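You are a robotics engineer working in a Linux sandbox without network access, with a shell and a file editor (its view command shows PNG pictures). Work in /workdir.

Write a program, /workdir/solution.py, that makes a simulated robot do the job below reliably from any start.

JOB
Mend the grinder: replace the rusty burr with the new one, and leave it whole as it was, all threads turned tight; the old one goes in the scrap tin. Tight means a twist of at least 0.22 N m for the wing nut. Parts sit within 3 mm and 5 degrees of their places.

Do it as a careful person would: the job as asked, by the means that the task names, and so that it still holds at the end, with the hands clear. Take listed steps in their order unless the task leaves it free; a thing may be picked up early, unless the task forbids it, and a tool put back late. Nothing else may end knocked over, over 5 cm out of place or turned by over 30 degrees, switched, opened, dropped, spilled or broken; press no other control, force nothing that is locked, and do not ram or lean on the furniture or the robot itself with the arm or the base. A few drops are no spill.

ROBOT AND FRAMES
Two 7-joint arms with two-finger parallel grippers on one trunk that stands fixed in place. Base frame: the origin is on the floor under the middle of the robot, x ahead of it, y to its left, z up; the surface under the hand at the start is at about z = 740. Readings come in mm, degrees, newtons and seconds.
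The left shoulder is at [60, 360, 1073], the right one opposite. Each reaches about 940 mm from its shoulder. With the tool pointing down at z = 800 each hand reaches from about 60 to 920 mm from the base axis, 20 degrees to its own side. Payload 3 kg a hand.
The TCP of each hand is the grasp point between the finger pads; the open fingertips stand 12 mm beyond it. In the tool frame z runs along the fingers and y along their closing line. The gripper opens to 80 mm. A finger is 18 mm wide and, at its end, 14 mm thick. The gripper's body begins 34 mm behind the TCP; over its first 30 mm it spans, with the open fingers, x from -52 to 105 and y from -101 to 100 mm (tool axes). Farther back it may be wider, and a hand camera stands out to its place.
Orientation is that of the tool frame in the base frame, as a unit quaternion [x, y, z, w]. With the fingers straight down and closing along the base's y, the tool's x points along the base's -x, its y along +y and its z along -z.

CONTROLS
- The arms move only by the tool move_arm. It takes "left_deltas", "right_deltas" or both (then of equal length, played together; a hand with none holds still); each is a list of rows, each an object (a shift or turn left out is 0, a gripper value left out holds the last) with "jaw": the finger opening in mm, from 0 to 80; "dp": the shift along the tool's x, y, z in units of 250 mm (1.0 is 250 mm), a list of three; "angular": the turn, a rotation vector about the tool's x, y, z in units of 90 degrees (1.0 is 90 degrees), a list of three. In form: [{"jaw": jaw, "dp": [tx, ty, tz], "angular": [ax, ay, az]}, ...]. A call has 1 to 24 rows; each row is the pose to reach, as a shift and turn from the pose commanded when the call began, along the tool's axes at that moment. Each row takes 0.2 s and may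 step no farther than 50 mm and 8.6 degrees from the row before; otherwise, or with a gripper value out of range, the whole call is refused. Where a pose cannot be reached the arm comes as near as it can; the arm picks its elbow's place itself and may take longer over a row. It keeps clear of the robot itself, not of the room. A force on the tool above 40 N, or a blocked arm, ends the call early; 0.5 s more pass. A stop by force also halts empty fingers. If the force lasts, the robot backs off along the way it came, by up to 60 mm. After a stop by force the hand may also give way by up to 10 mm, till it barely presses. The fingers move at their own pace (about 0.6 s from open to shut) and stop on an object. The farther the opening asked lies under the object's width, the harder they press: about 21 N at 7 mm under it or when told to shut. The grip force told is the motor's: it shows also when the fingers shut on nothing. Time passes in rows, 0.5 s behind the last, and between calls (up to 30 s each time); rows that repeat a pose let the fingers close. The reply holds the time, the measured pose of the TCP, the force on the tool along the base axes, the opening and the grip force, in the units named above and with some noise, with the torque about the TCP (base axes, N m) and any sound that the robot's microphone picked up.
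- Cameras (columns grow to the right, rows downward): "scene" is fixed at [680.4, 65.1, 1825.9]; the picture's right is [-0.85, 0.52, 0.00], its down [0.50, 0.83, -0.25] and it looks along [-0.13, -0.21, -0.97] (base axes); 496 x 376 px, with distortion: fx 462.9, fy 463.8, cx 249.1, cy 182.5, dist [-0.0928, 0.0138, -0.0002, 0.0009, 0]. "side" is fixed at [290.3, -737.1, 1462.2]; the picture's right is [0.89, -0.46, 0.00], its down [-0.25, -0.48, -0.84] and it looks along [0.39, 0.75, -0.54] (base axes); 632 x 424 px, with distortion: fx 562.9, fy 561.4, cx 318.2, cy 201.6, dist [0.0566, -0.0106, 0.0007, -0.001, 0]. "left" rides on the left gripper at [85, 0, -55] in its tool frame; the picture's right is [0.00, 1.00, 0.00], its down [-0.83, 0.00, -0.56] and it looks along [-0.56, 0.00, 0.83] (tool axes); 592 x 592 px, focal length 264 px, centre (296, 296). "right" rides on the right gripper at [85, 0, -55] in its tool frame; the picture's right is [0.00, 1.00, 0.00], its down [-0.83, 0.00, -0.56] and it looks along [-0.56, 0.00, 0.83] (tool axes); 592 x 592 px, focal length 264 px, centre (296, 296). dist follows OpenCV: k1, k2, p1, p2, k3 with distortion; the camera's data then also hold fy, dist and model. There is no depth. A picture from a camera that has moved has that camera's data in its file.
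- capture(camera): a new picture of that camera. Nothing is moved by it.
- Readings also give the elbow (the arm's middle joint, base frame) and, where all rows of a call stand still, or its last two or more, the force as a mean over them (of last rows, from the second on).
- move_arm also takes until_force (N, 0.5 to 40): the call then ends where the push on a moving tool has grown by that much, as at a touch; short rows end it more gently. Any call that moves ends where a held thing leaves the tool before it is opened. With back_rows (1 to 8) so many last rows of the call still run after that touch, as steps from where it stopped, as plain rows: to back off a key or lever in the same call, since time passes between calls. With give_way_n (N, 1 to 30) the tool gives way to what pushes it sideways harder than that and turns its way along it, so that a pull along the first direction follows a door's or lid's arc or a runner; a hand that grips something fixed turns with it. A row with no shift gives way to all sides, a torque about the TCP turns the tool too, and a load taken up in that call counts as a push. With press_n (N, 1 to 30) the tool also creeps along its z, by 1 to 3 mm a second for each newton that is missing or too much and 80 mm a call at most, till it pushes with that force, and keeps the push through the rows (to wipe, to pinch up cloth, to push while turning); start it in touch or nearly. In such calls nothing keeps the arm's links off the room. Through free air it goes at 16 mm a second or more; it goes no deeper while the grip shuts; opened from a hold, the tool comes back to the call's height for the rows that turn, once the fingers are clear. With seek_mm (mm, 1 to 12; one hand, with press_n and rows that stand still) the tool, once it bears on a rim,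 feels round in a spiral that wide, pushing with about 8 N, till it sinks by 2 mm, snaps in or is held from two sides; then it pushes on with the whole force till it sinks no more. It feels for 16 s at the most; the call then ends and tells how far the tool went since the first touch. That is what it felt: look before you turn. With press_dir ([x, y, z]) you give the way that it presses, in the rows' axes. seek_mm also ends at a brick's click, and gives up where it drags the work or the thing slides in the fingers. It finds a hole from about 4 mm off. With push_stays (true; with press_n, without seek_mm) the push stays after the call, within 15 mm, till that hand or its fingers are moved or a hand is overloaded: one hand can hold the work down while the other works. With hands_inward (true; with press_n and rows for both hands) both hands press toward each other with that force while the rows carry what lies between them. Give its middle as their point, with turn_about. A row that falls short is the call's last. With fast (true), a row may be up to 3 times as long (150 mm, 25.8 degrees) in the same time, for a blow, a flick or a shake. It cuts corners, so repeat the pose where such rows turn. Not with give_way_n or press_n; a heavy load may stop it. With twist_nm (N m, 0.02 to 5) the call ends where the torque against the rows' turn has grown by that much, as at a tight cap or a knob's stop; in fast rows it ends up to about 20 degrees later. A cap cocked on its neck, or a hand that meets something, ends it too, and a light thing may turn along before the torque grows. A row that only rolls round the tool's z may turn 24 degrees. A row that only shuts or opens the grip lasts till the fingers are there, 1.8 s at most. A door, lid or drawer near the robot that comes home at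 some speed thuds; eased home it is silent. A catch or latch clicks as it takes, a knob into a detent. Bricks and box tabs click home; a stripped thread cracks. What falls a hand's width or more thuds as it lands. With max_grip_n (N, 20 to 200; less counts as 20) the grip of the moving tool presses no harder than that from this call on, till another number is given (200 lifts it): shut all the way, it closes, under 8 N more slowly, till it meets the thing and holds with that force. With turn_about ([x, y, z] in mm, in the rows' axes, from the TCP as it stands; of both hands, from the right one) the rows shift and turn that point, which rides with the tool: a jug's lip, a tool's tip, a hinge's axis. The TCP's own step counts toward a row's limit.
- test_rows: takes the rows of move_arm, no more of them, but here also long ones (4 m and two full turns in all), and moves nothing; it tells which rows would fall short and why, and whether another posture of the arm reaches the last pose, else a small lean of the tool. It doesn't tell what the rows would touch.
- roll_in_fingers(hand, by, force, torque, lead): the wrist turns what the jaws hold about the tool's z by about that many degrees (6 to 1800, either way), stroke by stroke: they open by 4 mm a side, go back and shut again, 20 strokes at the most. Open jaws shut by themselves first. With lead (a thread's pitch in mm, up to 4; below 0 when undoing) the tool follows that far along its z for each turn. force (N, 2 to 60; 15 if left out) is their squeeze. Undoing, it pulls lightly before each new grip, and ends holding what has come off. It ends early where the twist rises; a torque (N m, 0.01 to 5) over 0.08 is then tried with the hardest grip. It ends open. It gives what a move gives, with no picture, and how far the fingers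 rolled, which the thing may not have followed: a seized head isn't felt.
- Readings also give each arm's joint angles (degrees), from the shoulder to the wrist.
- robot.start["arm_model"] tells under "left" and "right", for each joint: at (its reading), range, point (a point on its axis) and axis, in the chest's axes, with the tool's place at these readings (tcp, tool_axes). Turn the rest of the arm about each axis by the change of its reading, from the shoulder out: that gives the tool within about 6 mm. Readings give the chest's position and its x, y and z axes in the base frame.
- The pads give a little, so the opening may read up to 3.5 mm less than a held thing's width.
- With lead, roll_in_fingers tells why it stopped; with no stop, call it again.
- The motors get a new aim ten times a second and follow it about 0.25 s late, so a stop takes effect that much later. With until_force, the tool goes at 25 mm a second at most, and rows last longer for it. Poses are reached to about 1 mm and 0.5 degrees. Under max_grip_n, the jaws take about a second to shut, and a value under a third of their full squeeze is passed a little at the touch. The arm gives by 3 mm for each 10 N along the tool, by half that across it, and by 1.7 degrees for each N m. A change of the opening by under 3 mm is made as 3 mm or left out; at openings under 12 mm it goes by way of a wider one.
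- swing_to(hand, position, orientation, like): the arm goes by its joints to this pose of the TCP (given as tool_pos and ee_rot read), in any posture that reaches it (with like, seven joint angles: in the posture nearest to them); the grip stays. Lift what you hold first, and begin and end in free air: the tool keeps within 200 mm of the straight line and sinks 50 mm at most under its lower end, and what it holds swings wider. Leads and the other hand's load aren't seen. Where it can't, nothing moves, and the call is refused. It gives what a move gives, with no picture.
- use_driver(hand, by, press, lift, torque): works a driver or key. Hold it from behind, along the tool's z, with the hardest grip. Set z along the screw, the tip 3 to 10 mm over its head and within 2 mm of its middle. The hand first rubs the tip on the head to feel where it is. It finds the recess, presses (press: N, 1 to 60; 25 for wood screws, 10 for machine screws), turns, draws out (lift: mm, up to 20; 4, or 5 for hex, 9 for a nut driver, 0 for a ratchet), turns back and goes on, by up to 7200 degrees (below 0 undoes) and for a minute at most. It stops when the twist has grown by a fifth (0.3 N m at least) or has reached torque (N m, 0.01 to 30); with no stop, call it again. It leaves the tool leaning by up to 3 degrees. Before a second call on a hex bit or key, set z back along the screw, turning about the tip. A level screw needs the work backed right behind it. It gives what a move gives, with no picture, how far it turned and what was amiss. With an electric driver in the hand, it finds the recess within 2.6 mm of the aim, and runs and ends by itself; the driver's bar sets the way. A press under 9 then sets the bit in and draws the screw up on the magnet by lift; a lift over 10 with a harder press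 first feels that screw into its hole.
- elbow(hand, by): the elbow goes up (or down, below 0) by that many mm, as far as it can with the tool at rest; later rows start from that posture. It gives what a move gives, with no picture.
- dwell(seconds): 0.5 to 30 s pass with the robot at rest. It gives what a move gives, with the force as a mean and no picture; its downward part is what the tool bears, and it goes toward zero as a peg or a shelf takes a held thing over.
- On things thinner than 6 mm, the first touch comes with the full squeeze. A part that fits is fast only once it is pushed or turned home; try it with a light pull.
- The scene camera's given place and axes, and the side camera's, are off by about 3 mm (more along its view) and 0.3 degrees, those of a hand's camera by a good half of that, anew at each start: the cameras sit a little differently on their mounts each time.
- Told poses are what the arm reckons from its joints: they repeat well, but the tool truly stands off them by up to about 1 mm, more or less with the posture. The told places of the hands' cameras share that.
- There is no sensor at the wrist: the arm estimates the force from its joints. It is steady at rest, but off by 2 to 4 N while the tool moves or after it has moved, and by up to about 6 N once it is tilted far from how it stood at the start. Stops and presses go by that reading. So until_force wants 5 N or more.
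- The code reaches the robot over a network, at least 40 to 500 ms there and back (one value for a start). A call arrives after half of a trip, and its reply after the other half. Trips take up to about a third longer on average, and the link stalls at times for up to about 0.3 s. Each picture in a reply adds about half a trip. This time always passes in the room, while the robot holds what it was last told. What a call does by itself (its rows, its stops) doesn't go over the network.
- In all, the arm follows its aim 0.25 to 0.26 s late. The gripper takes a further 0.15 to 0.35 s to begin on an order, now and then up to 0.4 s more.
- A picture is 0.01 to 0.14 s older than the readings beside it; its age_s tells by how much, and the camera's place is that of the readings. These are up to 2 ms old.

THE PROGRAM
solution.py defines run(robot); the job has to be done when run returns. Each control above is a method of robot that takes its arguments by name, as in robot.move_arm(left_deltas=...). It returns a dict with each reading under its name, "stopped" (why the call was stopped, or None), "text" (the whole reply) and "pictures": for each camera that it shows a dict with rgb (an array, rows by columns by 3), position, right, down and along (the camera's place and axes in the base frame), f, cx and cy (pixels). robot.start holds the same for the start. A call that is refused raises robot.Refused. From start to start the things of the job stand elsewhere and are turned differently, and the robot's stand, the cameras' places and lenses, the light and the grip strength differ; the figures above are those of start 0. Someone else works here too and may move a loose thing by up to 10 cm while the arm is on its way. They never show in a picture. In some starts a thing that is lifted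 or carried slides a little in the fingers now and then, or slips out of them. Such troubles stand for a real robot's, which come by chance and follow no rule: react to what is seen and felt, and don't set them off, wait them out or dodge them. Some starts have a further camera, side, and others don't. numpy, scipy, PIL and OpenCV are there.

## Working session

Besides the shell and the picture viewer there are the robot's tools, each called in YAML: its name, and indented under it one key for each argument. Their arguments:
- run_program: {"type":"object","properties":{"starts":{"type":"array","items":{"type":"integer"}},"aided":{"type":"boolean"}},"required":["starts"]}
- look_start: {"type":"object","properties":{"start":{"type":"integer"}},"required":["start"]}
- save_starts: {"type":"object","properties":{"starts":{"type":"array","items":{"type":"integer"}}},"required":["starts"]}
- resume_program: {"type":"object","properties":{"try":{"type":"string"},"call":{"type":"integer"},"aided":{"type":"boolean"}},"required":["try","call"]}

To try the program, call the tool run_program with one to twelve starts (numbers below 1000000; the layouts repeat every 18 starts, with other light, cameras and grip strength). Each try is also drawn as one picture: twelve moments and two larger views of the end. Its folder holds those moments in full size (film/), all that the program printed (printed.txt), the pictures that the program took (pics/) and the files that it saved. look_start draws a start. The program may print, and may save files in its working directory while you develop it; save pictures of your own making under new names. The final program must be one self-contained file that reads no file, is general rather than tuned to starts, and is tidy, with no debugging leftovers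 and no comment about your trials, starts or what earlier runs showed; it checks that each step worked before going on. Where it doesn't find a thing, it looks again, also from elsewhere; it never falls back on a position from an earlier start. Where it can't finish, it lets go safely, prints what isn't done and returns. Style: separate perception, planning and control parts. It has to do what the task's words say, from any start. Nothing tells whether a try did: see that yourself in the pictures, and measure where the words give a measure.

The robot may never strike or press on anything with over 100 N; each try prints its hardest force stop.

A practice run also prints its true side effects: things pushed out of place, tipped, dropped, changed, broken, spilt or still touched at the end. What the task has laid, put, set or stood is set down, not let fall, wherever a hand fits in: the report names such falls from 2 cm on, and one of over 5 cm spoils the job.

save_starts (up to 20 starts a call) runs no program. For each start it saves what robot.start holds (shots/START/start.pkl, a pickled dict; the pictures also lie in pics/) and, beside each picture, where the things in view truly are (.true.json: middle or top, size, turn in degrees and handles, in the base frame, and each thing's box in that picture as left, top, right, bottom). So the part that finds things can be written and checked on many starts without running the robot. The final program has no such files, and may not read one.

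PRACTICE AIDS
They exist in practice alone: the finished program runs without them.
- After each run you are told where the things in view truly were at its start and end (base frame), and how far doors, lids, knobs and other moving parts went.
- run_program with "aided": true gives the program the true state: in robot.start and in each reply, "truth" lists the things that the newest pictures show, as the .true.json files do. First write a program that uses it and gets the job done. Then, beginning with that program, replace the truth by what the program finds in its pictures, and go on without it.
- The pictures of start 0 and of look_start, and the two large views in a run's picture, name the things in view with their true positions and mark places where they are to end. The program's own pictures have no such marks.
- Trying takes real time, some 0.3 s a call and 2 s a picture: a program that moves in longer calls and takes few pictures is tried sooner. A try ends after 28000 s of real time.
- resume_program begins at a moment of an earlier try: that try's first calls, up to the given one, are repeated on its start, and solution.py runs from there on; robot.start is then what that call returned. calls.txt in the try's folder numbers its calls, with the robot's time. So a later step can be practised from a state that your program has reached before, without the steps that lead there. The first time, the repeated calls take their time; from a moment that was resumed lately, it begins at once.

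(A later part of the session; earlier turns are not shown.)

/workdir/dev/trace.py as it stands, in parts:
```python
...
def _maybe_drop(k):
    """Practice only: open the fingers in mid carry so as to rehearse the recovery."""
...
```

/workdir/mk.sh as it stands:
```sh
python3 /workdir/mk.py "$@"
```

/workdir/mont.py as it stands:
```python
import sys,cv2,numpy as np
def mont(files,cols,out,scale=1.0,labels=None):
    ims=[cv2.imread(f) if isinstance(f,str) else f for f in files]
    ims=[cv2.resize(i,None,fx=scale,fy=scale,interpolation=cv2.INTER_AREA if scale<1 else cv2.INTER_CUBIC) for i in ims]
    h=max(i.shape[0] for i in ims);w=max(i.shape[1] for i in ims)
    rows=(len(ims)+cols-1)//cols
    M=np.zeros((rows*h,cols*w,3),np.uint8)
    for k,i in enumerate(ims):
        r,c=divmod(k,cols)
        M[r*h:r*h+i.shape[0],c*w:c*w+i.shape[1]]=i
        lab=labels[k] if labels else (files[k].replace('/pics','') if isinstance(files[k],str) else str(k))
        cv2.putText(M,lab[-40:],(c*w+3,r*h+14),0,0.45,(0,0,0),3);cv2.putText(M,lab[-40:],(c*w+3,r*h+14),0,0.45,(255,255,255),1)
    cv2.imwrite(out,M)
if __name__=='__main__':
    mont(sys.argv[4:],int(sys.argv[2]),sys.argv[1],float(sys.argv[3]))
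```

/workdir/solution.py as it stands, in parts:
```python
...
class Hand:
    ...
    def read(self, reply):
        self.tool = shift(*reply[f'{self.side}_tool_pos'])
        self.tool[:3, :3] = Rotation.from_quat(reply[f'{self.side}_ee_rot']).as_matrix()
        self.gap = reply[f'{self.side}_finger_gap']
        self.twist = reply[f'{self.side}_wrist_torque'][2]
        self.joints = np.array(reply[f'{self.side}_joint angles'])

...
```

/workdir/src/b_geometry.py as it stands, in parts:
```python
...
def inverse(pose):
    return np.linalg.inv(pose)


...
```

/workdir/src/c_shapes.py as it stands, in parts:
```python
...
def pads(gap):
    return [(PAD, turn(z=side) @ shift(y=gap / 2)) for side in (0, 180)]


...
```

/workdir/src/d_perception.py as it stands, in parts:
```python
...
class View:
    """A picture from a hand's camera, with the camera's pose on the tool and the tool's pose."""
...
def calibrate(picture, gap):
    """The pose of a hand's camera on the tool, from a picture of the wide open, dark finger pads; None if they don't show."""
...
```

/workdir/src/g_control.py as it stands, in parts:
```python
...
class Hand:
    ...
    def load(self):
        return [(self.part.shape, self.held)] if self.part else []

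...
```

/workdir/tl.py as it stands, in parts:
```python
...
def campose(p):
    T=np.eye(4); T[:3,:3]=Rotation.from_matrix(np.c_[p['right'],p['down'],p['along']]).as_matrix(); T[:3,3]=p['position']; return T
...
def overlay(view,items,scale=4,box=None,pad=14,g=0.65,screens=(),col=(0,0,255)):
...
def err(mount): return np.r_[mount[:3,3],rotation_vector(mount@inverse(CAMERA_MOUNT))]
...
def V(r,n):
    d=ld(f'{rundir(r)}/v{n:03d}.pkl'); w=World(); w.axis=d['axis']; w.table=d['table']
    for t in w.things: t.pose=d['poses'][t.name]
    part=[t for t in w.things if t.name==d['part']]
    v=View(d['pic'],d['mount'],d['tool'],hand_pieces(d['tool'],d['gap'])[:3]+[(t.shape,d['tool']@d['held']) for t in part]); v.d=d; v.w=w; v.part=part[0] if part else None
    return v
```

```bash
cd /workdir && cat mk.py dev/trace.py lg.sh ed.py sv.py tl.py && ls runs 2>/dev/null | tail -3; ls
```

```text
# mk.py final | [drop=0.5] [seed=1] [from=RUN:CALL] [steps=N]
import sys,glob,base64,zlib,subprocess
s=''.join(open(f).read() for f in sorted(glob.glob('/workdir/src/[a-h]_*.py')))
if sys.argv[1:]!=['final']:
    cfg={}
    for a in sys.argv[1:]:
        k,v=a.split('=')
        if k=='from':
            r,c=v.split(':'); cfg['state']=base64.b64encode(zlib.compress(open(sorted(glob.glob(f'/workdir/runs/*{r}'))[-1]+f'/s{int(c):04d}.pkl','rb').read())).decode()
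        else: cfg[k]=eval(v)
    s+=open('/workdir/dev/trace.py').read().replace('__CFG__',repr(cfg))
open('/workdir/solution.py','w').write(s)
subprocess.run(['python3','-c','import solution'],cwd='/workdir')


# ---------------- development tracing (not part of the final program) ----------------
_CFG = __CFG__
import pickle as _pk, sys as _sys, time as _time, traceback as _tb
np.set_printoptions(suppress=True, precision=1, linewidth=250)
_L = dict(n=0, calls=0, t=0, truth={}, f=None, job=None)
def _log(*a):
    if _L['f'] is None: _L['f'] = open('log.txt', 'w')
    print('c%d %.0fs' % (_L['calls'], _L['t']), *a, file=_L['f'], flush=True)
def _stack():
    f, out = _sys._getframe(2), []
    while f:
        if isinstance(f.f_locals.get('self'), Job) and f.f_code.co_name not in ('run', 'persist') and f.f_code.co_name[0] not in '_<': out.append(f.f_code.co_name)
        f = f.f_back
    return '.'.join(out[::-1][-3:])
class _Robot:
    def __init__(s, r): s.r, s.start, s.Refused = r, r.start, r.Refused
    def __getattr__(s, name):
        def call(**k):
            if name == 'move_arm': k = _maybe_drop(k)
            rep = getattr(s.r, name)(**k); _L['calls'] += 1; _L['t'] = rep.get('time', _L['t']); _L['rep'] = rep
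            if name == 'move_arm' and rep['stopped'] and 'as was asked' not in rep['stopped']: _log('  STOP', _stack(), rep.get('right_tool_pos'), rep['stopped'][:150], [l for l in rep['text'].split('\n') if 'sound' in l or 'thud' in l])
            if name == 'capture':
                _L['truth'] = {t['name']: t for t in rep.get('truth') or []}
            return rep
        return call
_DROP = dict(left={}, at=None, rng=None)
def _maybe_drop(k):
    """Practice only: open the fingers in mid carry so as to rehearse the recovery."""
    h = _L['job'].hand; key = h.side + '_deltas'; D = _DROP
    if not _CFG.get('drop') or not h.part or key not in k or len(k) > 1: return k
    name = (_L['step'], h.part.name)
    if name not in D['left']:
        if D['rng'] is None: D['rng'] = np.random.default_rng(int(abs(_L['job'].world.axis[0, 3] * 1000)) + _CFG.get('seed', 0))
        D['left'][name] = D['rng'].uniform(0, 420) if D['rng'].random() < _CFG['drop'] else None
    if D['left'][name] is None or not any(w in _stack() for w in ('travel', 'line_up')): return k
    rows = k[key]; P = np.array([[0, 0, 0]] + [r['dp'] for r in rows]) * 250; run = np.cumsum(np.linalg.norm(np.diff(P, axis=0), axis=1))
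    if run[-1] < D['left'][name]: D['left'][name] -= run[-1]; return k
    i = min(int(np.searchsorted(run, D['left'][name])), 16); D['left'][name] = None
    rows = [dict(r) for r in rows[:i + 4]]; i = min(i, len(rows) - 1)
    rows[i]['jaw'] = min(80., h.gap + 25); rows += [dict(dp=rows[-1]['dp'], angular=rows[-1]['angular']) for _ in range(4)]; rows[-1]['jaw'] = 0.
    _log('  DROP', h.part.name); return {key: rows}
_NAMES = {'rusty burr': 'rusty burr', 'new burr': 'burr', 'runner': 'grinder runner', 'bell': 'grinder bell', 'crank': 'grinder crank', 'bush': 'brass bush', 'wing nut': 'wing nut'}
def _err(thing, pose):
    t = _L['truth'].get(_NAMES.get(thing.name))
    if not t or pose is None: return ''
    return 'err %s tyaw %.0f ttilt %s' % (carry(pose, thing.shape.middle) - t['centre'], t['yaw'], t['tilt'])
def _p(T): return 'None' if T is None else '%s y%.1f t%.1f' % (T[:3, 3], yaw_of(T), tilt_of(T))
def _wrap(owner, name, after):
    f = getattr(owner, name) if owner else globals()[name]
    def g(*a, **k):
        r = f(*a, **k); after(r, *a, **k); return r
    setattr(owner, name, g) if owner else globals().__setitem__(name, g)
def _a_play(r, h, poses, jaw=None, **k):
    rep = _L['rep']
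    extra = [l for l in rep['text'].split('\n') if not l.startswith(('time', 'left', 'right', 'chest', 'stops so far')) and l != rep['stopped']]
    _log(' ', _stack(), h.side[0], h.tool[:3, 3], 'y%.0f l%.0f' % (h.arm.yaw(h.tool), 180 - tilt_of(h.tool)), 'e', (h.tool - poses[-1])[:3, 3], 'gap', h.gap, 'F', np.array(rep[h.side + '_ft_force']), 'Tz', h.twist,
         'J%s' % ','.join('%.0f' % a for a in h.joints), k or '', (rep['stopped'] or '').replace('the force on the tool changed by as much as was asked','FORCE').replace('(right hand): ','')[11:100], str(extra)[:200] if extra else '')
_wrap(Hand, 'play', _a_play)
def _a_look(v, h):
    _L['n'] += 1; v.n = _L['n']; w = _L['job'].world
    pic = dict(v.picture); pic['png'] = cv2.imencode('.png', pic.pop('rgb'))[1]
    _pk.dump(dict(pic=pic, tag=_stack(), tool=h.tool, gap=h.gap, mount=v.mount, part=h.part and h.part.name, held=h.held, truth=list(_L['truth'].values()), axis=w.axis, table=w.table,
                  poses={t.name: t.pose for t in w.things}), open('v%03d.pkl' % v.n, 'wb'))
    _log('  LOOK', v.n)
_wrap(Hand, 'look', _a_look)
_wrap(None, 'refine', lambda r, *a, **k: _L.setdefault('sup', []).append(round(float(r[1]), 2)))
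_wrap(World, 'follow', lambda r, w, t, v: _log('  FOLLOW', t.name, r, _L['sup'][-1], _p(t.pose), _err(t, t.pose)))
_wrap(World, 'spot', lambda r, w, t, *a, **k: _log('  SPOT', t.name, _L['sup'][-3:], _p(r), _err(t, r)))
_wrap(World, 'locate', lambda r, w, t, v, p: _log('  LOCATE', t.name, r, max(_L['sup'][-20:]), p[:2].round(), _p(t.pose), _err(t, t.pose)))
_wrap(World, 'on_spindle', lambda r, w, t, v: r and _log('  ONSPINDLE', t.name, r, _p(t.pose), _err(t, t.pose)))
_wrap(World, 'candidates', lambda r, w, t, v, p, *a: t.lost_at is not None and _log('  CAND', t.name, len(p), ['%.2f %s t%.0f' % (s, carry(q, t.shape.middle)[:2].round(), tilt_of(q)) for s, q in r[:2]], _tru(t)))
_wrap(View, 'ripple', lambda r, *a: _log('  RIPPLE %.3f' % r))
_wrap(Planner, 'righting', lambda r, pl, t, hs: _log('  RIGHTING', t.name, r and (r[0].side, r[1].width, 'l%.0f' % (180 - tilt_of(r[2])), inverse(r[1].tool)[:3, 3].round())))
def _tru(thing):
    t = _L['truth'].get(_NAMES.get(thing.name)); return t and 'truth %s t%s' % (np.round(t['centre']), t['tilt'])
_wrap(World, 'sight_spindle', lambda r, w, v: _log('  SPINDLE', _L['sup'][-1], (w.spindle.pose - w.axis)[:3, 3].round(2).tolist()))
_wrap(World, 'measure_grinder', lambda r, w, v: _log('  AXIS', _p(w.axis), _err(w.nut, w.nut.pose)))
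def _a_hold(r, j, v):
    h = j.hand; d = h.held @ h.grip.tool
    _log('  HELD', h.part.name, _L['sup'][-2:], d[:3, 3], rotation_vector(d), _err(h.part, h.tool @ h.held))
_wrap(Job, 'check_hold', _a_hold)
_persist = Job.persist
def _my_persist(j, name, step):
    def traced():
        _log('STEP', name); _L['step'] = name
        _pk.dump(dict(poses={t.name: (t.pose, t.lost_at) for t in j.world.things}, axis=j.world.axis, table=j.world.table, bare=np.packbits(j.world.bare), step=name, threaded=j.threaded, side=j.hand.side,
                      hands=[(h.mounts, h.part and h.part.name, h.held, h.grip and tuple(h.grip), h.aim) for h in j.hands]), open('s%04d.pkl' % _L['calls'], 'wb'))
        try: return step()
        except (Retry, Failed) as e:
            _log('TROUBLE', e)
            if 'not to be found' in str(e): raise Failed('dev stop')
            raise
        except Exception: _log(_tb.format_exc()); raise
    return _persist(j, name, traced)
Job.persist = _my_persist
def run(robot):
    _L['job'] = job = Job(_Robot(robot)); t0 = _time.process_time()
    if _CFG.get('state'):
        import base64, zlib
        S = _pk.loads(zlib.decompress(base64.b64decode(_CFG['state']))); w = job.world; by = {t.name: t for t in w.things}
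        for n, (a, b) in S['poses'].items(): by[n].pose, by[n].lost_at = a, b
        w.axis, w.table, w.bare = S['axis'], S['table'], np.unpackbits(S['bare']).reshape(w.CELLS) > 0; job.threaded = S['threaded']; job.hand = getattr(job, S['side'])
        for h, (m, p, held, grip, aim) in zip(job.hands, S['hands']): h.mounts, h.part, h.held, h.grip, h.aim = m, by.get(p), held, grip and Grip(*grip), aim
        steps = job.steps(); i = [n for n, _ in steps].index(S['step']); job.steps = lambda: steps[i:i + _CFG.get('steps', 99)]
    try: job.run()
    except Exception: _log(_tb.format_exc()); print(_tb.format_exc()[-400:])
    _log('END cpu %.0f' % (_time.process_time() - t0))
# lg.sh run [from call] [to call]: summary lines only, or all lines in a range
f=$(ls -d /workdir/runs/*$1 | tail -1)/log.txt
if [ -z "$2" ]; then grep -E "STOP|DROP|LOCATE|CAND|RIPPLE|RIGHTING|FOLLOW|HELD|SPINDLE|TROUBLE|SPOT|AXIS|Error|File|END|LOOK" $f | awk '/LOOK/{l=$4;next}{print "L" l,$0}' | sed 's/  */ /g' | cut -c1-150; else awk -v a=$2 -v b=$3 '{c=substr($1,2)+0} c>=a&&c<=b' $f | sed 's/  */ /g' | cut -c1-200; fi
import glob
def sub(old,new,count=1):
    hits=[f for f in sorted(glob.glob('/workdir/src/*.py')) if old in open(f).read()]
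    assert len(hits)==1,(len(hits),old[:80])
    s=open(hits[0]).read(); assert count!=1 or s.count(old)==1,('many',old[:80])
    open(hits[0],'w').write(s.replace(old,new))
def span(a,b,new):
    hits=[f for f in sorted(glob.glob('/workdir/src/*.py')) if a in open(f).read()]
    assert len(hits)==1,(len(hits),a)
    s=open(hits[0]).read(); i=s.index(a); j=s.index(b,i+1) if b else len(s)
    open(hits[0],'w').write(s[:i]+new+s[j:])
# sv.py run n n n ... [-o overlay] [-s scale] [-f full]
from tl import *
a=sys.argv[2:]; ov='-o' in a; full='-f' in a; sc=float(a[a.index('-s')+1]) if '-s' in a else 0.9
ns=[]
for x in a:
    if x.startswith('-'): break
    ns+=range(int(x.split('-')[0]),int(x.split('-')[-1])+1)
ims=[];lab=[]
for n in ns:
    v=V(sys.argv[1],n); box=(0,0,592,592) if full else (116,130,476,500)
    items=v.w.pieces()+v.screens[3:] if ov else [(BUSH,shift(z=-5000))]
    v.screens=v.screens[:3]
    ims.append(overlay(v,items,sc,box=box,g=0.8)); lab.append(f"{n} {v.d['tag']}")
mont(ims,min(len(ims),int(1500/ims[0].shape[1])),'v/a.png',1,lab)
import sys,glob,pickle,cv2,numpy as np
np.set_printoptions(suppress=True,precision=2,linewidth=200)
from mont import mont
from vis import gam
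for f in sorted(glob.glob('/workdir/src/[a-h]_*.py')): exec(compile(open(f).read(),f,'exec'))
def ld(f):
    d=pickle.load(open(f,'rb')); d['pic']['rgb']=cv2.imdecode(d['pic']['png'],1); return d
def dat(s,n): return ld(glob.glob(f'/workdir/data/{s}/d{n:02d}_*.pkl')[0])
def toolpose(d):
    T=np.eye(4); T[:3,:3]=Rotation.from_quat(d['q']).as_matrix(); T[:3,3]=d['p']; return T
def campose(p):
    T=np.eye(4); T[:3,:3]=Rotation.from_matrix(np.c_[p['right'],p['down'],p['along']]).as_matrix(); T[:3,3]=p['position']; return T
def tru(d,name):
    for t in d['truth'] or []:
        if (t['name']==name or name!='burr' and name in t['name']) and 'centre' in t: return t
def overlay(view,items,scale=4,box=None,pad=14,g=0.65,screens=(),col=(0,0,255)):
    allp=[]
    for i,(sh,po) in enumerate(items):
        p,_=view.outline(sh,po,[x for j,x in enumerate(items) if j!=i]+list(screens),pixels_apart=2.5)
        allp.append(view.project(carry(po,p)))
    P=np.vstack(allp); H,W=view.image.shape[:2]
    if len(P)==0: P=np.array([[W/2,H/2]])
    if box is None:
        lo=np.maximum(P.min(0)-pad,0).astype(int); hi=np.minimum(P.max(0)+pad,[W,H]).astype(int)
    else: lo,hi=np.array(box[:2]),np.array(box[2:])
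    if scale>30: scale=scale/max(hi-lo)
    im=cv2.resize(gam(view.image[lo[1]:hi[1],lo[0]:hi[0],::-1],g),None,fx=scale,fy=scale,interpolation=cv2.INTER_CUBIC)
    for x,y in (P-lo+0.5)*scale-0.5: cv2.circle(im,(int(round(x*8)),int(round(y*8))),8,col,-1,cv2.LINE_AA,3)
    return im[::-1,::-1].copy()
c_,s_=0.8262,0.5635
NOM=np.eye(4);NOM[:3,:3]=Rotation.from_matrix(np.c_[[0,1,0],[-c_,0,-s_],[-s_,0,c_]]).as_matrix();NOM[:3,3]=85,0,-55
_off={}
def toolat(s,d):
    if s not in _off:
        ds=[dat(s,n) for n in range(4,19)]
        E=[(campose(x['pic']),toolpose(x)@NOM) for x in ds]
        _off[s]=np.median([a[:3,3]-b[:3,3] for a,b in E],0),np.median([rotation_vector(a@inverse(b)) for a,b in E],0)
    C=campose(d['pic']); C=placed(turn(*-_off[s][1])@C,C[:3,3]-_off[s][0])
    return C@inverse(NOM)
def mkview(s,n,mount=NOM):
    d=dat(s,n);p=d['pic'];T=toolat(s,d)
    v=View(p,mount,T); v.d=d; return v
def piece_shifts(shape,obs,reach=2.0):
    """obs: (view,pose,screens). Per edge piece: how it should move."""
    for si,solid in enumerate(shape.solids+shape.hollows):
        if isinstance(solid,Round):
            pieces=[(f'rim r{r} z{z}',*solid.circle(r,z,0.7),'rim') for r,z in zip(solid.radii,solid.heights)] if not solid.smooth else []
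        else: pieces=[(f'{a} {b}',*[(along_line(a,b,0.7)),np.tile(unit(b-a),(len(along_line(a,b,0.7)),1))],'line') for a,b in solid.creases]
        for name,P,D,kind in pieces:
            if kind=='rim': B=[unit((P-solid.centre)*[1,1,0]),np.tile([0,0,1.],(len(P),1))]
            else: B=[np.tile(e,(len(P),1)) for e in np.eye(3)]
            A=[];y=[];W=[]
            for v,po,scr in obs:
                ok=v.shows(carry(po,P),[(shape,po),*scr])
                if ok.sum()<2: continue
                px,nn=v.normals(carry(po,P[ok]),D[ok]@po[:3,:3].T)
                o,w=v.steps(px,nn,reach); l=w*np.exp(-0.5*(o/1.5)**2); k=l.argmax(1); i=np.arange(len(k))
                A.append(np.transpose([((v.project(carry(po,P[ok]+0.1*b[ok]))-px)*nn).sum(1)*10 for b in B])); y.append(o[i,k]); W.append(w[i,k])
            if not A: continue
            A=np.vstack(A);y=np.concatenate(y);W0=np.concatenate(W);W=W0
            for it in range(5):
                H=A.T@(A*W[:,None])+np.eye(A.shape[1])*0.02*W.sum(); x=np.linalg.solve(H,A.T@(W*y)); r=y-A@x; W=W0/(1+(r/0.5)**2)
            print(f'  {si} {name:55s} n={len(y):4d} w={W0.mean():.2f} move',x,'rms %.2f'%np.sqrt((W*r*r).sum()/W.sum()))
def rview(d,mount):
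    p=d['pic'];T=toolpose(d); v=View(p,mount,T,hand_pieces(T,d['gap'])[:3]); v.d=d; return v
def err(mount): return np.r_[mount[:3,3],rotation_vector(mount@inverse(CAMERA_MOUNT))]
def world(s):
    W=pickle.load(open(f'/workdir/data/{s+18}/world.pkl','rb')); w=World(); w.bare=W['bare']; w.table=740
    for t in w.things:
        t.pose=W['poses'][t.name].copy(); t.pose[2,3]+=740-W['table']
    w.axis=w.spindle.pose
    return w
def why(w,arm,tool,gap,near=()):
    out=[]; hp=hand_pieces(tool,gap); j=arm.solve(tool)
    if j is None: out.append('noIK')
    for th in w.obstacles():
        pts=carry(th.pose,th.shape.skin)
        for nm,(sh,po) in zip(('f1','f2','palm','wrist'),hp):
            for m in (-1,1,3,6,10):
                if sh.touches(carry(inverse(po),pts),m) and not (th in near and m>1): out.append(f'{nm}-{th.name}<{m}'); break
        if j is not None:
            d=cdist(arm.links(j),pts).min()-arm.LINK
            if d<10: out.append(f'link-{th.name} {d:.0f}')
    return out
def rundir(r): return r if '/' in r else sorted(glob.glob(f'/workdir/runs/*{r}'))[-1]
def V(r,n):
    d=ld(f'{rundir(r)}/v{n:03d}.pkl'); w=World(); w.axis=d['axis']; w.table=d['table']
    for t in w.things: t.pose=d['poses'][t.name]
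    part=[t for t in w.things if t.name==d['part']]
    v=View(d['pic'],d['mount'],d['tool'],hand_pieces(d['tool'],d['gap'])[:3]+[(t.shape,d['tool']@d['held']) for t in part]); v.d=d; v.w=w; v.part=part[0] if part else None
    return v
017_start5
017_start9
018_start5
data
dev
dm.py
dry.py
ed.py
hp.py
kin.py
lg.sh
mk.py
mk.sh
mont.py
mounts.pkl
o1.txt
o2.txt
pics
runs
sheet.py
shots
solution.py
src
start0
summ.py
sv.py
t.out
t.py
t2.py
tl.py
v
vis.py
```

View /workdir/v/a.png

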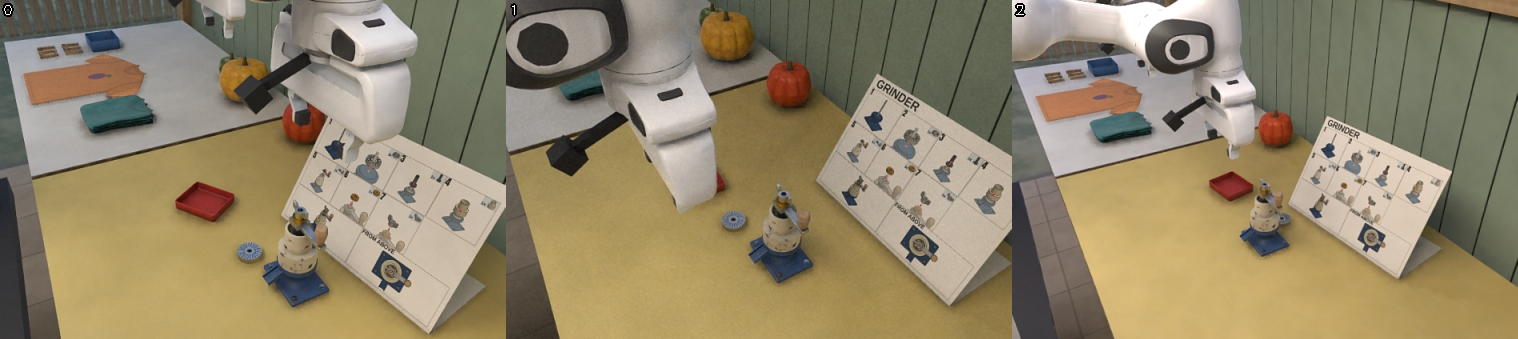

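```bash
cd /workdir && python3 - <<'E'
s=open('dev/trace.py').read()
i=s.index('_DROP = dict('); j=s.index('_NAMES = ')
s=s[:i]+s[j:]
s=s.replace("            if name == 'move_arm': k = _maybe_drop(k)\n","")
open('dev/trace.py','w').write(s)
E
sed -i 's/\[drop=0.5\] \[seed=1\] //' mk.py; sh mk.sh; grep -c DROP solution.py; df -h /workdir | tail -1
```

```text
0
/dev/vda        252G  2.5G   79G   4% /
```

run_program:
  starts: [0,1,2,3]
  aided: true

```text
start 0: the program ran to its end; ended at 1134 s after 518 calls; force stops 0; side effects: none; picture: runs/019_start0/film.png
truly, at the start (base frame, mm): burr middle [617.0, -82.0, 746.0], turned 121.0 degrees; grinder runner middle [670.0, -190.0, 861.0], turned -90.0 degrees; grinder bell middle [670.0, -190.0, 841.0], turned -90.0 degrees; grinder crank middle [670.0, -223.0, 916.0], turned -90.0 degrees; brass bush middle [670.0, -190.0, 909.0], turned -90.0 degrees; wing nut middle [670.0, -190.0, 924.0], turned -90.0 degrees; scrap tin top [597.0, 129.0, 744.0], turned -57.0 degrees; scrap tin middle [597.0, 129.0, 752.0], turned -57.0 degrees
truly, at the end (base frame, mm): burr middle [670.0, -190.0, 811.0], turned -149.0 degrees; grinder runner middle [670.0, -189.0, 861.0], turned -91.0 degrees; grinder bell middle [670.0, -190.0, 841.0], turned -84.0 degrees; grinder crank middle [669.0, -222.0, 916.0], turned -91.0 degrees; brass bush middle [671.0, -190.0, 909.0], turned -116.0 degrees; wing nut middle [670.0, -190.0, 924.0], turned 19.0 degrees; rusty burr middle [599.0, 128.0, 750.0], turned -27.0 degrees; scrap tin top [598.0, 129.0, 744.0], turned -57.0 degrees; folded teal t-shirt middle [522.0, 705.0, 771.0], turned -89.0 degrees; folded teal t-shirt middle [525.0, 709.0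, 750.0], turned -91.0 degrees
take off the runner: the runner slipped out of the fingers
fit the bush: the bush slipped out of the fingers
fit the bush: the bush slipped out of the fingers
Done: the new burr is fitted, the nut is tight and the rusty burr is in the tin.

start 1: the program ran to its end; ended at 266 s after 96 calls; force stops 0; side effects: none; picture: runs/019_start1/film.png
truly, at the start (base frame, mm): burr middle [673.0, -58.0, 746.0], turned -116.0 degrees; grinder runner middle [720.0, -190.0, 861.0], turned -90.0 degrees; grinder bell middle [720.0, -190.0, 841.0], turned -90.0 degrees; grinder crank middle [720.0, -223.0, 916.0], turned -90.0 degrees; brass bush middle [720.0, -190.0, 909.0], turned -90.0 degrees; wing nut middle [720.0, -190.0, 924.0], turned -90.0 degrees; scrap tin top [660.0, 109.0, 744.0], turned -93.0 degrees
truly, at the end (base frame, mm): burr middle [673.0, -58.0, 746.0], turned -116.0 degrees; grinder runner middle [720.0, -190.0, 861.0], turned -90.0 degrees; grinder bell middle [720.0, -190.0, 841.0], turned -90.0 degrees; grinder crank middle [720.0, -223.0, 916.0], turned -90.0 degrees; brass bush middle [720.0, -190.0, 909.0], turned -90.0 degrees; wing nut middle [720.0, -190.0, 924.0], turned -90.0 degrees; scrap tin top [660.0, 109.0, 744.0], turned -93.0 degrees; folded teal t-shirt middle [572.0, 705.0, 771.0], turned -89.0 degrees; folded teal t-shirt middle [575.0, 710.0, 750.0], turned -91.0 degrees
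measure the grinder: the wing nut is not to be seen
measure the grinder: the wing nut is not to be seen
measure the grinder: the wing nut is not to be seen
measure the grinder: the wing nut is not to be seen
measure the grinder: the wing nut is not to be seen
measure the grinder: the wing nut is not to be seen
measure the grinder: the wing nut is not to be seen
measure the grinder: the wing nut is not to be seen
measure the grinder: the wing nut is not to be seen
measure the grinder: the wing nut is not to be seen
Stopped: could not measure the grinder. Not done: measure the grinder; take off the wing nut; take off the bush; take off the crank; take off the bell; take off the runner; put the rusty burr in the tin; fit the new burr; fit the runner; fit the bell; fit the crank; fit the bush; screw the wing nut tight; check the work.

start 2: the program ran to its end; ended at 240 s after 98 calls; force stops 0; side effects: none; picture: runs/019_start2/film.png
truly, at the start (base frame, mm): burr middle [587.0, -51.0, 746.0], turned 151.0 degrees; grinder runner middle [670.0, -140.0, 861.0], turned -90.0 degrees; grinder bell middle [670.0, -140.0, 841.0], turned -90.0 degrees; grinder crank middle [670.0, -173.0, 916.0], turned -90.0 degrees; brass bush middle [670.0, -140.0, 909.0], turned -90.0 degrees; wing nut middle [670.0, -140.0, 924.0], turned -90.0 degrees; scrap tin top [721.0, 159.0, 744.0], turned -110.0 degrees; scrap tin middle [721.0, 159.0, 752.0], turned -110.0 degrees
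truly, at the end (base frame, mm): 
take off the bush: the bush slipped out of the fingers
Stopped: no hand can get at the bush. Not done: take off the bush; take off the crank; take off the bell; take off the runner; put the rusty burr in the tin; fit the new burr; fit the runner; fit the bell; fit the crank; fit the bush; screw the wing nut tight; check the work.

start 3: the program ran to its end; ended at 1255 s after 524 calls; force stops 0; side effects: none; picture: runs/019_start3/film.png
truly, at the start (base frame, mm): burr middle [660.0, -1.0, 746.0], turned 137.0 degrees; grinder runner middle [670.0, -140.0, 861.0], turned -90.0 degrees; grinder bell middle [670.0, -140.0, 841.0], turned -90.0 degrees; grinder crank middle [670.0, -173.0, 916.0], turned -90.0 degrees; brass bush middle [670.0, -140.0, 909.0], turned -90.0 degrees; wing nut middle [670.0, -140.0, 924.0], turned -90.0 degrees; scrap tin top [669.0, 148.0, 744.0], turned -56.0 degrees; scrap tin middle [669.0, 148.0, 752.0], turned -56.0 degrees
truly, at the end (base frame, mm): burr middle [670.0, -139.0, 811.0], turned 135.0 degrees; grinder runner middle [671.0, -139.0, 861.0], turned -91.0 degrees; grinder bell middle [670.0, -140.0, 841.0], turned -77.0 degrees; grinder crank middle [670.0, -172.0, 916.0], turned -91.0 degrees; brass bush middle [671.0, -140.0, 909.0], turned -91.0 degrees; wing nut middle [670.0, -140.0, 924.0], turned 84.0 degrees; rusty burr middle [668.0, 151.0, 750.0], turned -56.0 degrees; scrap tin top [669.0, 148.0, 744.0], turned -56.0 degrees; folded teal t-shirt middle [522.0, 755.0, 771.0], turned -89.0 degrees; folded teal t-shirt middle [525.0, 759.0, 750.0], turned -91.0 degrees
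Done: the new burr is fitted, the nut is tight and the rusty burr is in the tin.
```

```bash
cd /workdir; sh lg.sh 019_start1 | head -14; echo; sh lg.sh 019_start2 | tail -22; echo; sh lg.sh 019_start0 | grep -E -A7 "TROUBLE"
```

```text
L3 c7 12s SPOT grinder [0.29, 0.49, 0.51] [ 719.6 -190. 739.8] y-90.5 t0.1 
L3 c7 12s FOLLOW crank True 0.64 [ 719.6 -190.4 892. ] y-90.5 t0.0 err [-0.7 -0.1 0.5] tyaw -90 ttilt 1
L3 c7 12s AXIS [ 719.7 -190.1 739.7] y-90.5 t0.0 err [-0.3 -0.1 -0.4] tyaw -90 ttilt 0
L3 c7 12s SPOT scrap tin [0.64, 0.57, 0.38] [661.3 110.4 739.4] y86.7 t0.0 
L3 c7 12s SPOT new burr [0.66, 0.19, 0.26] [673.1 -58. 739.4] y-0.0 t0.0 err [ 0.1 0. -0.1] tyaw -116 ttilt 0
L6 c14 37s FOLLOW crank False 0.38 [ 720.2 -189.7 889.1] y-90.1 t0.0 err [ 0.1 0.5 -2.4] tyaw -90 ttilt 1
L6 c14 37s AXIS [ 720.2 -189.7 737.1] y-90.1 t0.0 err [ 0.2 0.3 -3. ] tyaw -90 ttilt 0
L6 c14 37s FOLLOW wing nut False 0.33 [ 720.2 -189.7 910.1] y-90.1 t0.0 err [ 0.2 0.3 -3. ] tyaw -90 ttilt 0
L6 c14 37s TROUBLE the wing nut is not to be seen
L9 c23 61s FOLLOW crank False 0.39 [ 719.6 -189.7 888.6] y-90.7 t0.0 err [-0.8 0.6 -2.9] tyaw -90 ttilt 1
L9 c23 61s AXIS [ 719.6 -189.7 736.6] y-90.7 t0.0 err [-0.4 0.3 -3.5] tyaw -90 ttilt 0
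L9 c23 61s FOLLOW wing nut False 0.4 [ 719.6 -189.7 909.6] y-90.7 t0.0 err [-0.4 0.3 -3.5] tyaw -90 ttilt 0
L9 c23 61s TROUBLE the wing nut is not to be seen
L12 c32 85s FOLLOW crank False 0.39 [ 719.5 -189.6 888.6] y-90.8 t0.0 err [-0.9 0.7 -2.9] tyaw -90 ttilt 1

L3 c7 11s SPOT grinder [0.6, 0.6, 0.6] [ 669.9 -139. 740.3] y-89.8 t0.1 
L3 c7 11s FOLLOW crank True 0.76 [ 669.9 -139.2 892.5] y-90.3 t0.0 err [-0.2 1. 1. ] tyaw -90 ttilt 1
L3 c7 11s AXIS [ 669.8 -139. 740.2] y-90.3 t0.0 err [-0.2 1. 0.1] tyaw -90 ttilt 0
L3 c7 11s SPOT scrap tin [0.76, 0.59, 0.41] [721.7 160.7 739.7] y69.2 t0.0 
L3 c7 11s SPOT new burr [0.82, 0.22, 0.17] [586.8 -50. 740. ] y-0.0 t0.0 err [-0.2 1. 0.5] tyaw 151 ttilt 0
L6 c14 38s FOLLOW crank True 0.73 [ 669.7 -139.1 892.7] y-89.9 t0.0 err [-0.3 1.1 1.2] tyaw -90 ttilt 1
L6 c14 38s AXIS [ 669.6 -139.1 740.2] y-89.9 t0.0 err [-0.4 0.9 0.1] tyaw -90 ttilt 0
L6 c14 38s FOLLOW wing nut True 0.76 [ 669.7 -139. 913.1] y-89.7 t0.0 err [-0.3 1. -0. ] tyaw -90 ttilt 0
L7 c17 51s FOLLOW wing nut True 0.76 [ 669.9 -139.1 912.9] y-89.9 t0.0 err [-0.1 0.9 -0.2] tyaw -90 ttilt 0
L8 c72 186s HELD wing nut [0.64, 0.65] [-1.1 0. 0.3] [ 0.1 -0.2 -0.1] err [ 0.3 1.4 -1.2] tyaw 135 ttilt 0
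L9 c78 197s FOLLOW wing nut True 0.69 [ 570. -340.5 739.7] y-44.5 t0.0 err [-0. 0.5 -0.4] tyaw 135 ttilt 0
L10 c81 203s FOLLOW bush True 0.73 [ 669.1 -139.1 906.1] y-89.9 t3.6 err [ 0.1 -0.4 0.1] tyaw -90 ttilt 5
L10 c90 220s STOP lay.look_from.travel [566.0, -58.4, 958.0] stopped in row 6 (right hand): the held thing left the tool; the commanded pose is now th
L10 c91 222s TROUBLE the bush slipped out of the fingers
L11 c93 225s CAND bush 10 ['0.47 [ 845. -243.] t90', '0.42 [1023. -350.] t90'] None
L13 c97 234s CAND bush 1 ['0.39 [ 849. -240.] t90', '0.31 [ 844. -230.] t0'] None
L13 c97 234s CAND bush 1 ['0.32 [ 835. -230.] t90', '0.22 [ 841. -232.] t0'] None
L13 c97 234s LOCATE bush True 0.64 [ 845. -243.] [ 848.6 -243.8 753. ] y-179.1 t83.6 
L13 c97 234s RIGHTING bush None
L13 c97 234s TROUBLE no hand can get at the bush
L13 c98 240s END cpu 26

L19 c149 325s TROUBLE the runner slipped out of the fingers
L20 c151 328s ONSPINDLE runner True [ 670.4 -189.6 816.8] y-93.4 t0.7 err [ 0.9 0.6 -0.2] tyaw -90 ttilt 0
L21 c153 332s FOLLOW runner True 0.68 [ 670.5 -190. 817.4] y-90.7 t0.0 err [0.5 0. 0.4] tyaw -90 ttilt 0
L22 c164 355s HELD runner [0.69, 0.69] [-1.3 -0. 0.3] [-0.1 0.3 -0.1] err [0.9 0.3 0.5] tyaw -150 ttilt 0
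L23 c169 364s FOLLOW runner True 0.71 [ 550.1 -560.5 740. ] y29.7 t0.0 err [ 0.1 -0.5 -0. ] tyaw -150 ttilt 0
L24 c172 385s FOLLOW rusty burr True 0.72 [ 670.3 -190.1 804.9] y-89.9 t0.0 err [ 0.3 -0.1 0.4] tyaw -90 ttilt 0
L25 c184 409s HELD rusty burr [0.69, 0.68] [-0.1 -0. 0.5] [0. 0.5 0.1] err [ 0.1 -0.2 0.6] tyaw -44 ttilt 0
L25 c184 409s FOLLOW bell True 0.73 [ 470.4 -180.6 740.3] y148.8 t0.0 err [ 1.4 -0.6 0.3] tyaw -42 ttilt 0
--
L60 c352 727s TROUBLE the bush slipped out of the fingers
L61 c355 731s CAND bush 10 ['0.53 [ 692. -462.] t0', '0.46 [ 842. -406.] t90'] truth [ 691. -462. 744.] t0
L63 c359 737s CAND bush 1 ['0.56 [ 692. -462.] t0', '0.37 [ 687. -461.] t90'] truth [ 691. -462. 744.] t0
L63 c359 737s CAND bush 1 ['0.57 [ 692. -462.] t0', '0.32 [ 689. -466.] t90'] truth [ 691. -462. 744.] t0
L63 c359 737s LOCATE bush True 0.76 [ 692. -462.] [ 691.6 -461.6 740.3] y0.0 t0.0 err [0.6 0.4 0.3] tyaw -151 ttilt 0
L64 c361 741s FOLLOW bush True 0.68 [ 691.3 -461.8 740.2] y-0.0 t0.0 err [0.3 0.2 0.2] tyaw -151 ttilt 0
L65 c363 743s FOLLOW bush True 0.63 [ 691.4 -461.8 740.5] y-0.0 t0.0 err [0.4 0.2 0.5] tyaw -151 ttilt 0
L65 c371 761s STOP line_up.look_from.travel [693.5, -296.7, 979.1] stopped in row 12 (right hand): the held thing left the tool; the commanded pose is
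L65 c372 762s TROUBLE the bush slipped out of the fingers
L66 c374 765s CAND bush 7 ['0.49 [ 701. -332.] t0', '0.40 [ 753. -191.] t90'] truth [ 700. -332. 744.] t0
L68 c378 771s CAND bush 1 ['0.53 [ 699. -332.] t0', '0.38 [ 691. -332.] t90'] truth [ 700. -332. 744.] t0
L68 c378 771s CAND bush 1 ['0.53 [ 701. -332.] t0', '0.34 [ 698. -336.] t90'] truth [ 700. -332. 744.] t0
L68 c378 771s LOCATE bush True 0.77 [ 701. -332.] [ 700.4 -332. 740.5] y0.0 t0.0 err [0.5 0. 0.5] tyaw -118 ttilt 0
L69 c380 775s FOLLOW bush True 0.68 [ 700.4 -331.8 740.3] y0.0 t0.0 err [0.4 0.2 0.3] tyaw -118 ttilt 0
L70 c382 777s FOLLOW bush True 0.69 [ 700.4 -331.6 740.2] y0.0 t0.0 err [0.4 0.4 0.2] tyaw -118 ttilt 0
L72 c392 795s SPINDLE 0.7 [-0.18, -0.38, 0.24]
```

```bash
cd /workdir && python3 sv.py 019_start2 11 12 13 -o -f -s 0.84 && cp v/a.png v/b.png && python3 sv.py 019_start1 1 4 5 6 -o -s 1.0; python3 - <<'E'
from tl import *
for n in (1,3,4,5,6,7,8,9):
    v=V('019_start1',n); m=calibrate(v.picture,v.d['gap']); print(n,v.d['gap'],err(v.mount), m is not None and err(m))
E
```

```text
1 79.9 [ 84.13  -0.12 -54.97  -0.01  -0.01   0.1 ] [ 84.13  -0.12 -54.97  -0.01  -0.01   0.1 ]
3 79.9 [ 87.45   2.06 -57.53  -0.01  -0.01   0.1 ] [ 90.78   4.23 -60.1   -0.    -0.    -0.03]
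4 79.9 [ 89.48   2.91 -58.6   -0.01  -0.01   0.1 ] [ 89.48   2.91 -58.6    0.01  -0.01  -0.03]
5 79.9 [ 86.8    1.4  -56.84  -0.01  -0.01   0.1 ] [ 84.1   -0.36 -55.08   0.01  -0.    -0.07]
6 79.9 [ 89.35  -0.12 -58.21  -0.01  -0.01   0.1 ] [ 89.35  -3.21 -58.21   0.01   0.    -0.11]
7 79.9 [ 89.35  -0.12 -58.21  -0.01  -0.01   0.1 ] [ 88.78   2.24 -57.92   0.01  -0.01  -0.03]
8 79.9 [ 89.35  -0.12 -58.21  -0.01  -0.01   0.1 ] [ 84.17  -0.45 -55.04   0.01  -0.01  -0.09]
9 79.9 [ 89.35  -0.12 -58.21  -0.01  -0.01   0.1 ] [ 89.53  -3.29 -58.31   0.02   0.    -0.1 ]Traceback (most recent call last):
  File "/workdir/sv.py", line 13, in <module>
    ims.append(overlay(v,items,sc,box=box,g=0.8)); lab.append(f"{n} {v.d['tag']}")
               ~~~~~~~^^^^^^^^^^^^^^^^^^^^^^^^^^
  File "/workdir/tl.py", line 21, in overlay
    P=np.vstack(allp); H,W=view.image.shape[:2]
    return _nx.concatenate(arrs, 0, dtype=dtype, casting=casting)
           ~~~~~~~~~~~~~~~^^^^^^^^^^^^^^^^^^^^^^^^^^^^^^^^^^^^^^^
ValueError: need at least one array to concatenate
```

View /workdir/v/b.png

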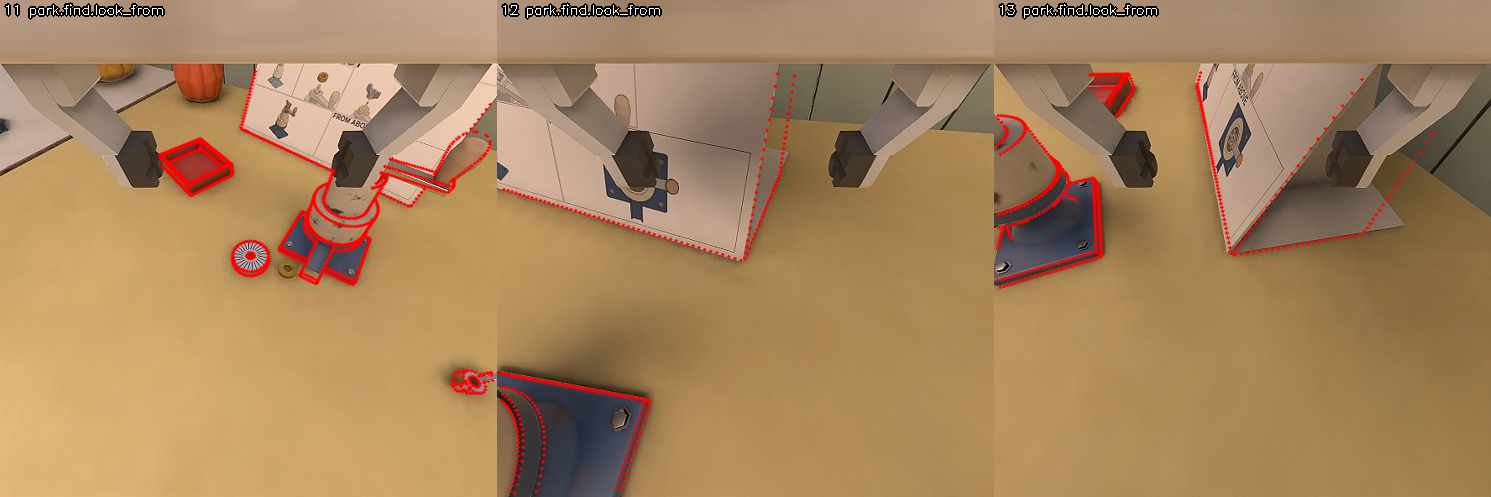

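View /workdir/v/a.png

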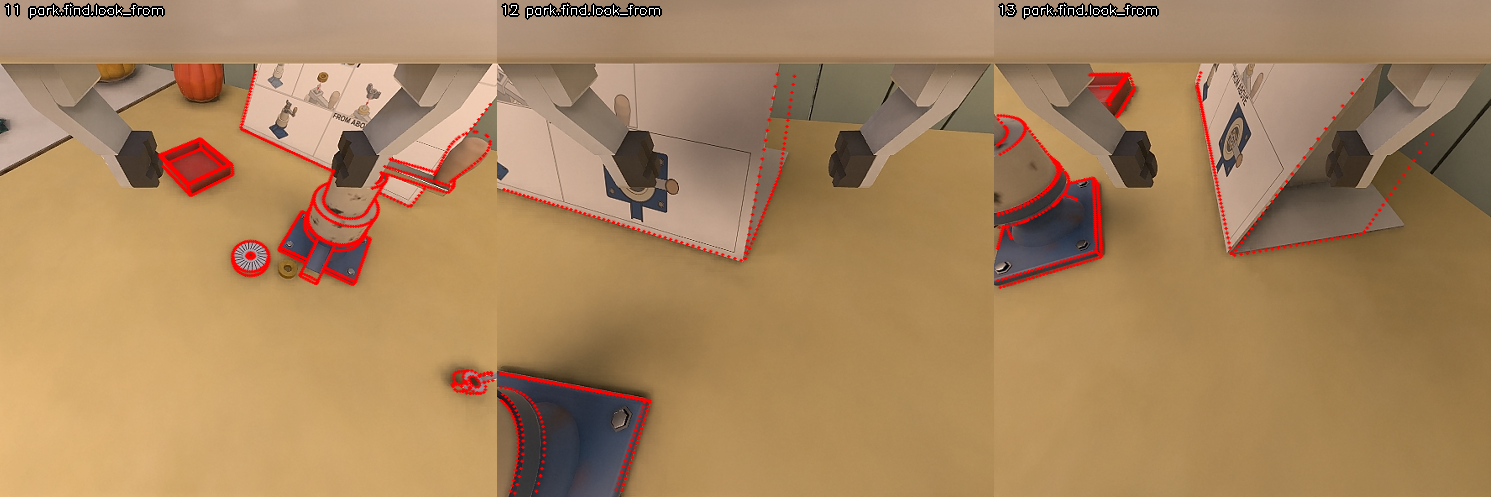

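```bash
cd /workdir && python3 - <<'E'
from tl import *
ims=[]
for n in (1,3,4,5,6):
    v=V('019_start1',n); m=calibrate(v.picture,v.d['gap'])
    w=View(v.picture,m); ims.append(overlay(w,pads(v.d['gap']),1.6,box=(130,330,470,470),g=0.6))
    print(n,err(inverse(v.tool)@campose(v.picture)), v.picture['f'], v.picture['cx'])
mont(ims,3,'v/a.png',1)
M=pickle.load(open('mounts.pkl','rb')); print(type(M))
for k in M: print(k, err(M[k]) if np.shape(M[k])==(4,4) else M[k])
E
```

```text
1 [ 85.71  -0.4  -55.03  -0.08   0.14   0.06] 263.6 296.0
3 [ 85.57  -0.38 -55.21  -0.1    0.2    0.05] 263.6 296.0
4 [ 85.5   -0.83 -54.75   0.08   0.18  -0.02] 263.6 296.0
5 [ 86.03   0.08 -55.01  -0.12   0.12   0.05] 263.6 296.0
6 [ 84.72   1.19 -55.05   0.08   0.07   0.07] 263.6 296.0
<class 'dict'>
0 [ 85.42  -1.06 -54.24   0.02  -0.05   0.07]
1 [ 84.49  -0.44 -55.53  -0.08  -0.09  -0.03]
2 [ 83.44  -0.5  -53.97  -0.09  -0.01   0.1 ]
```

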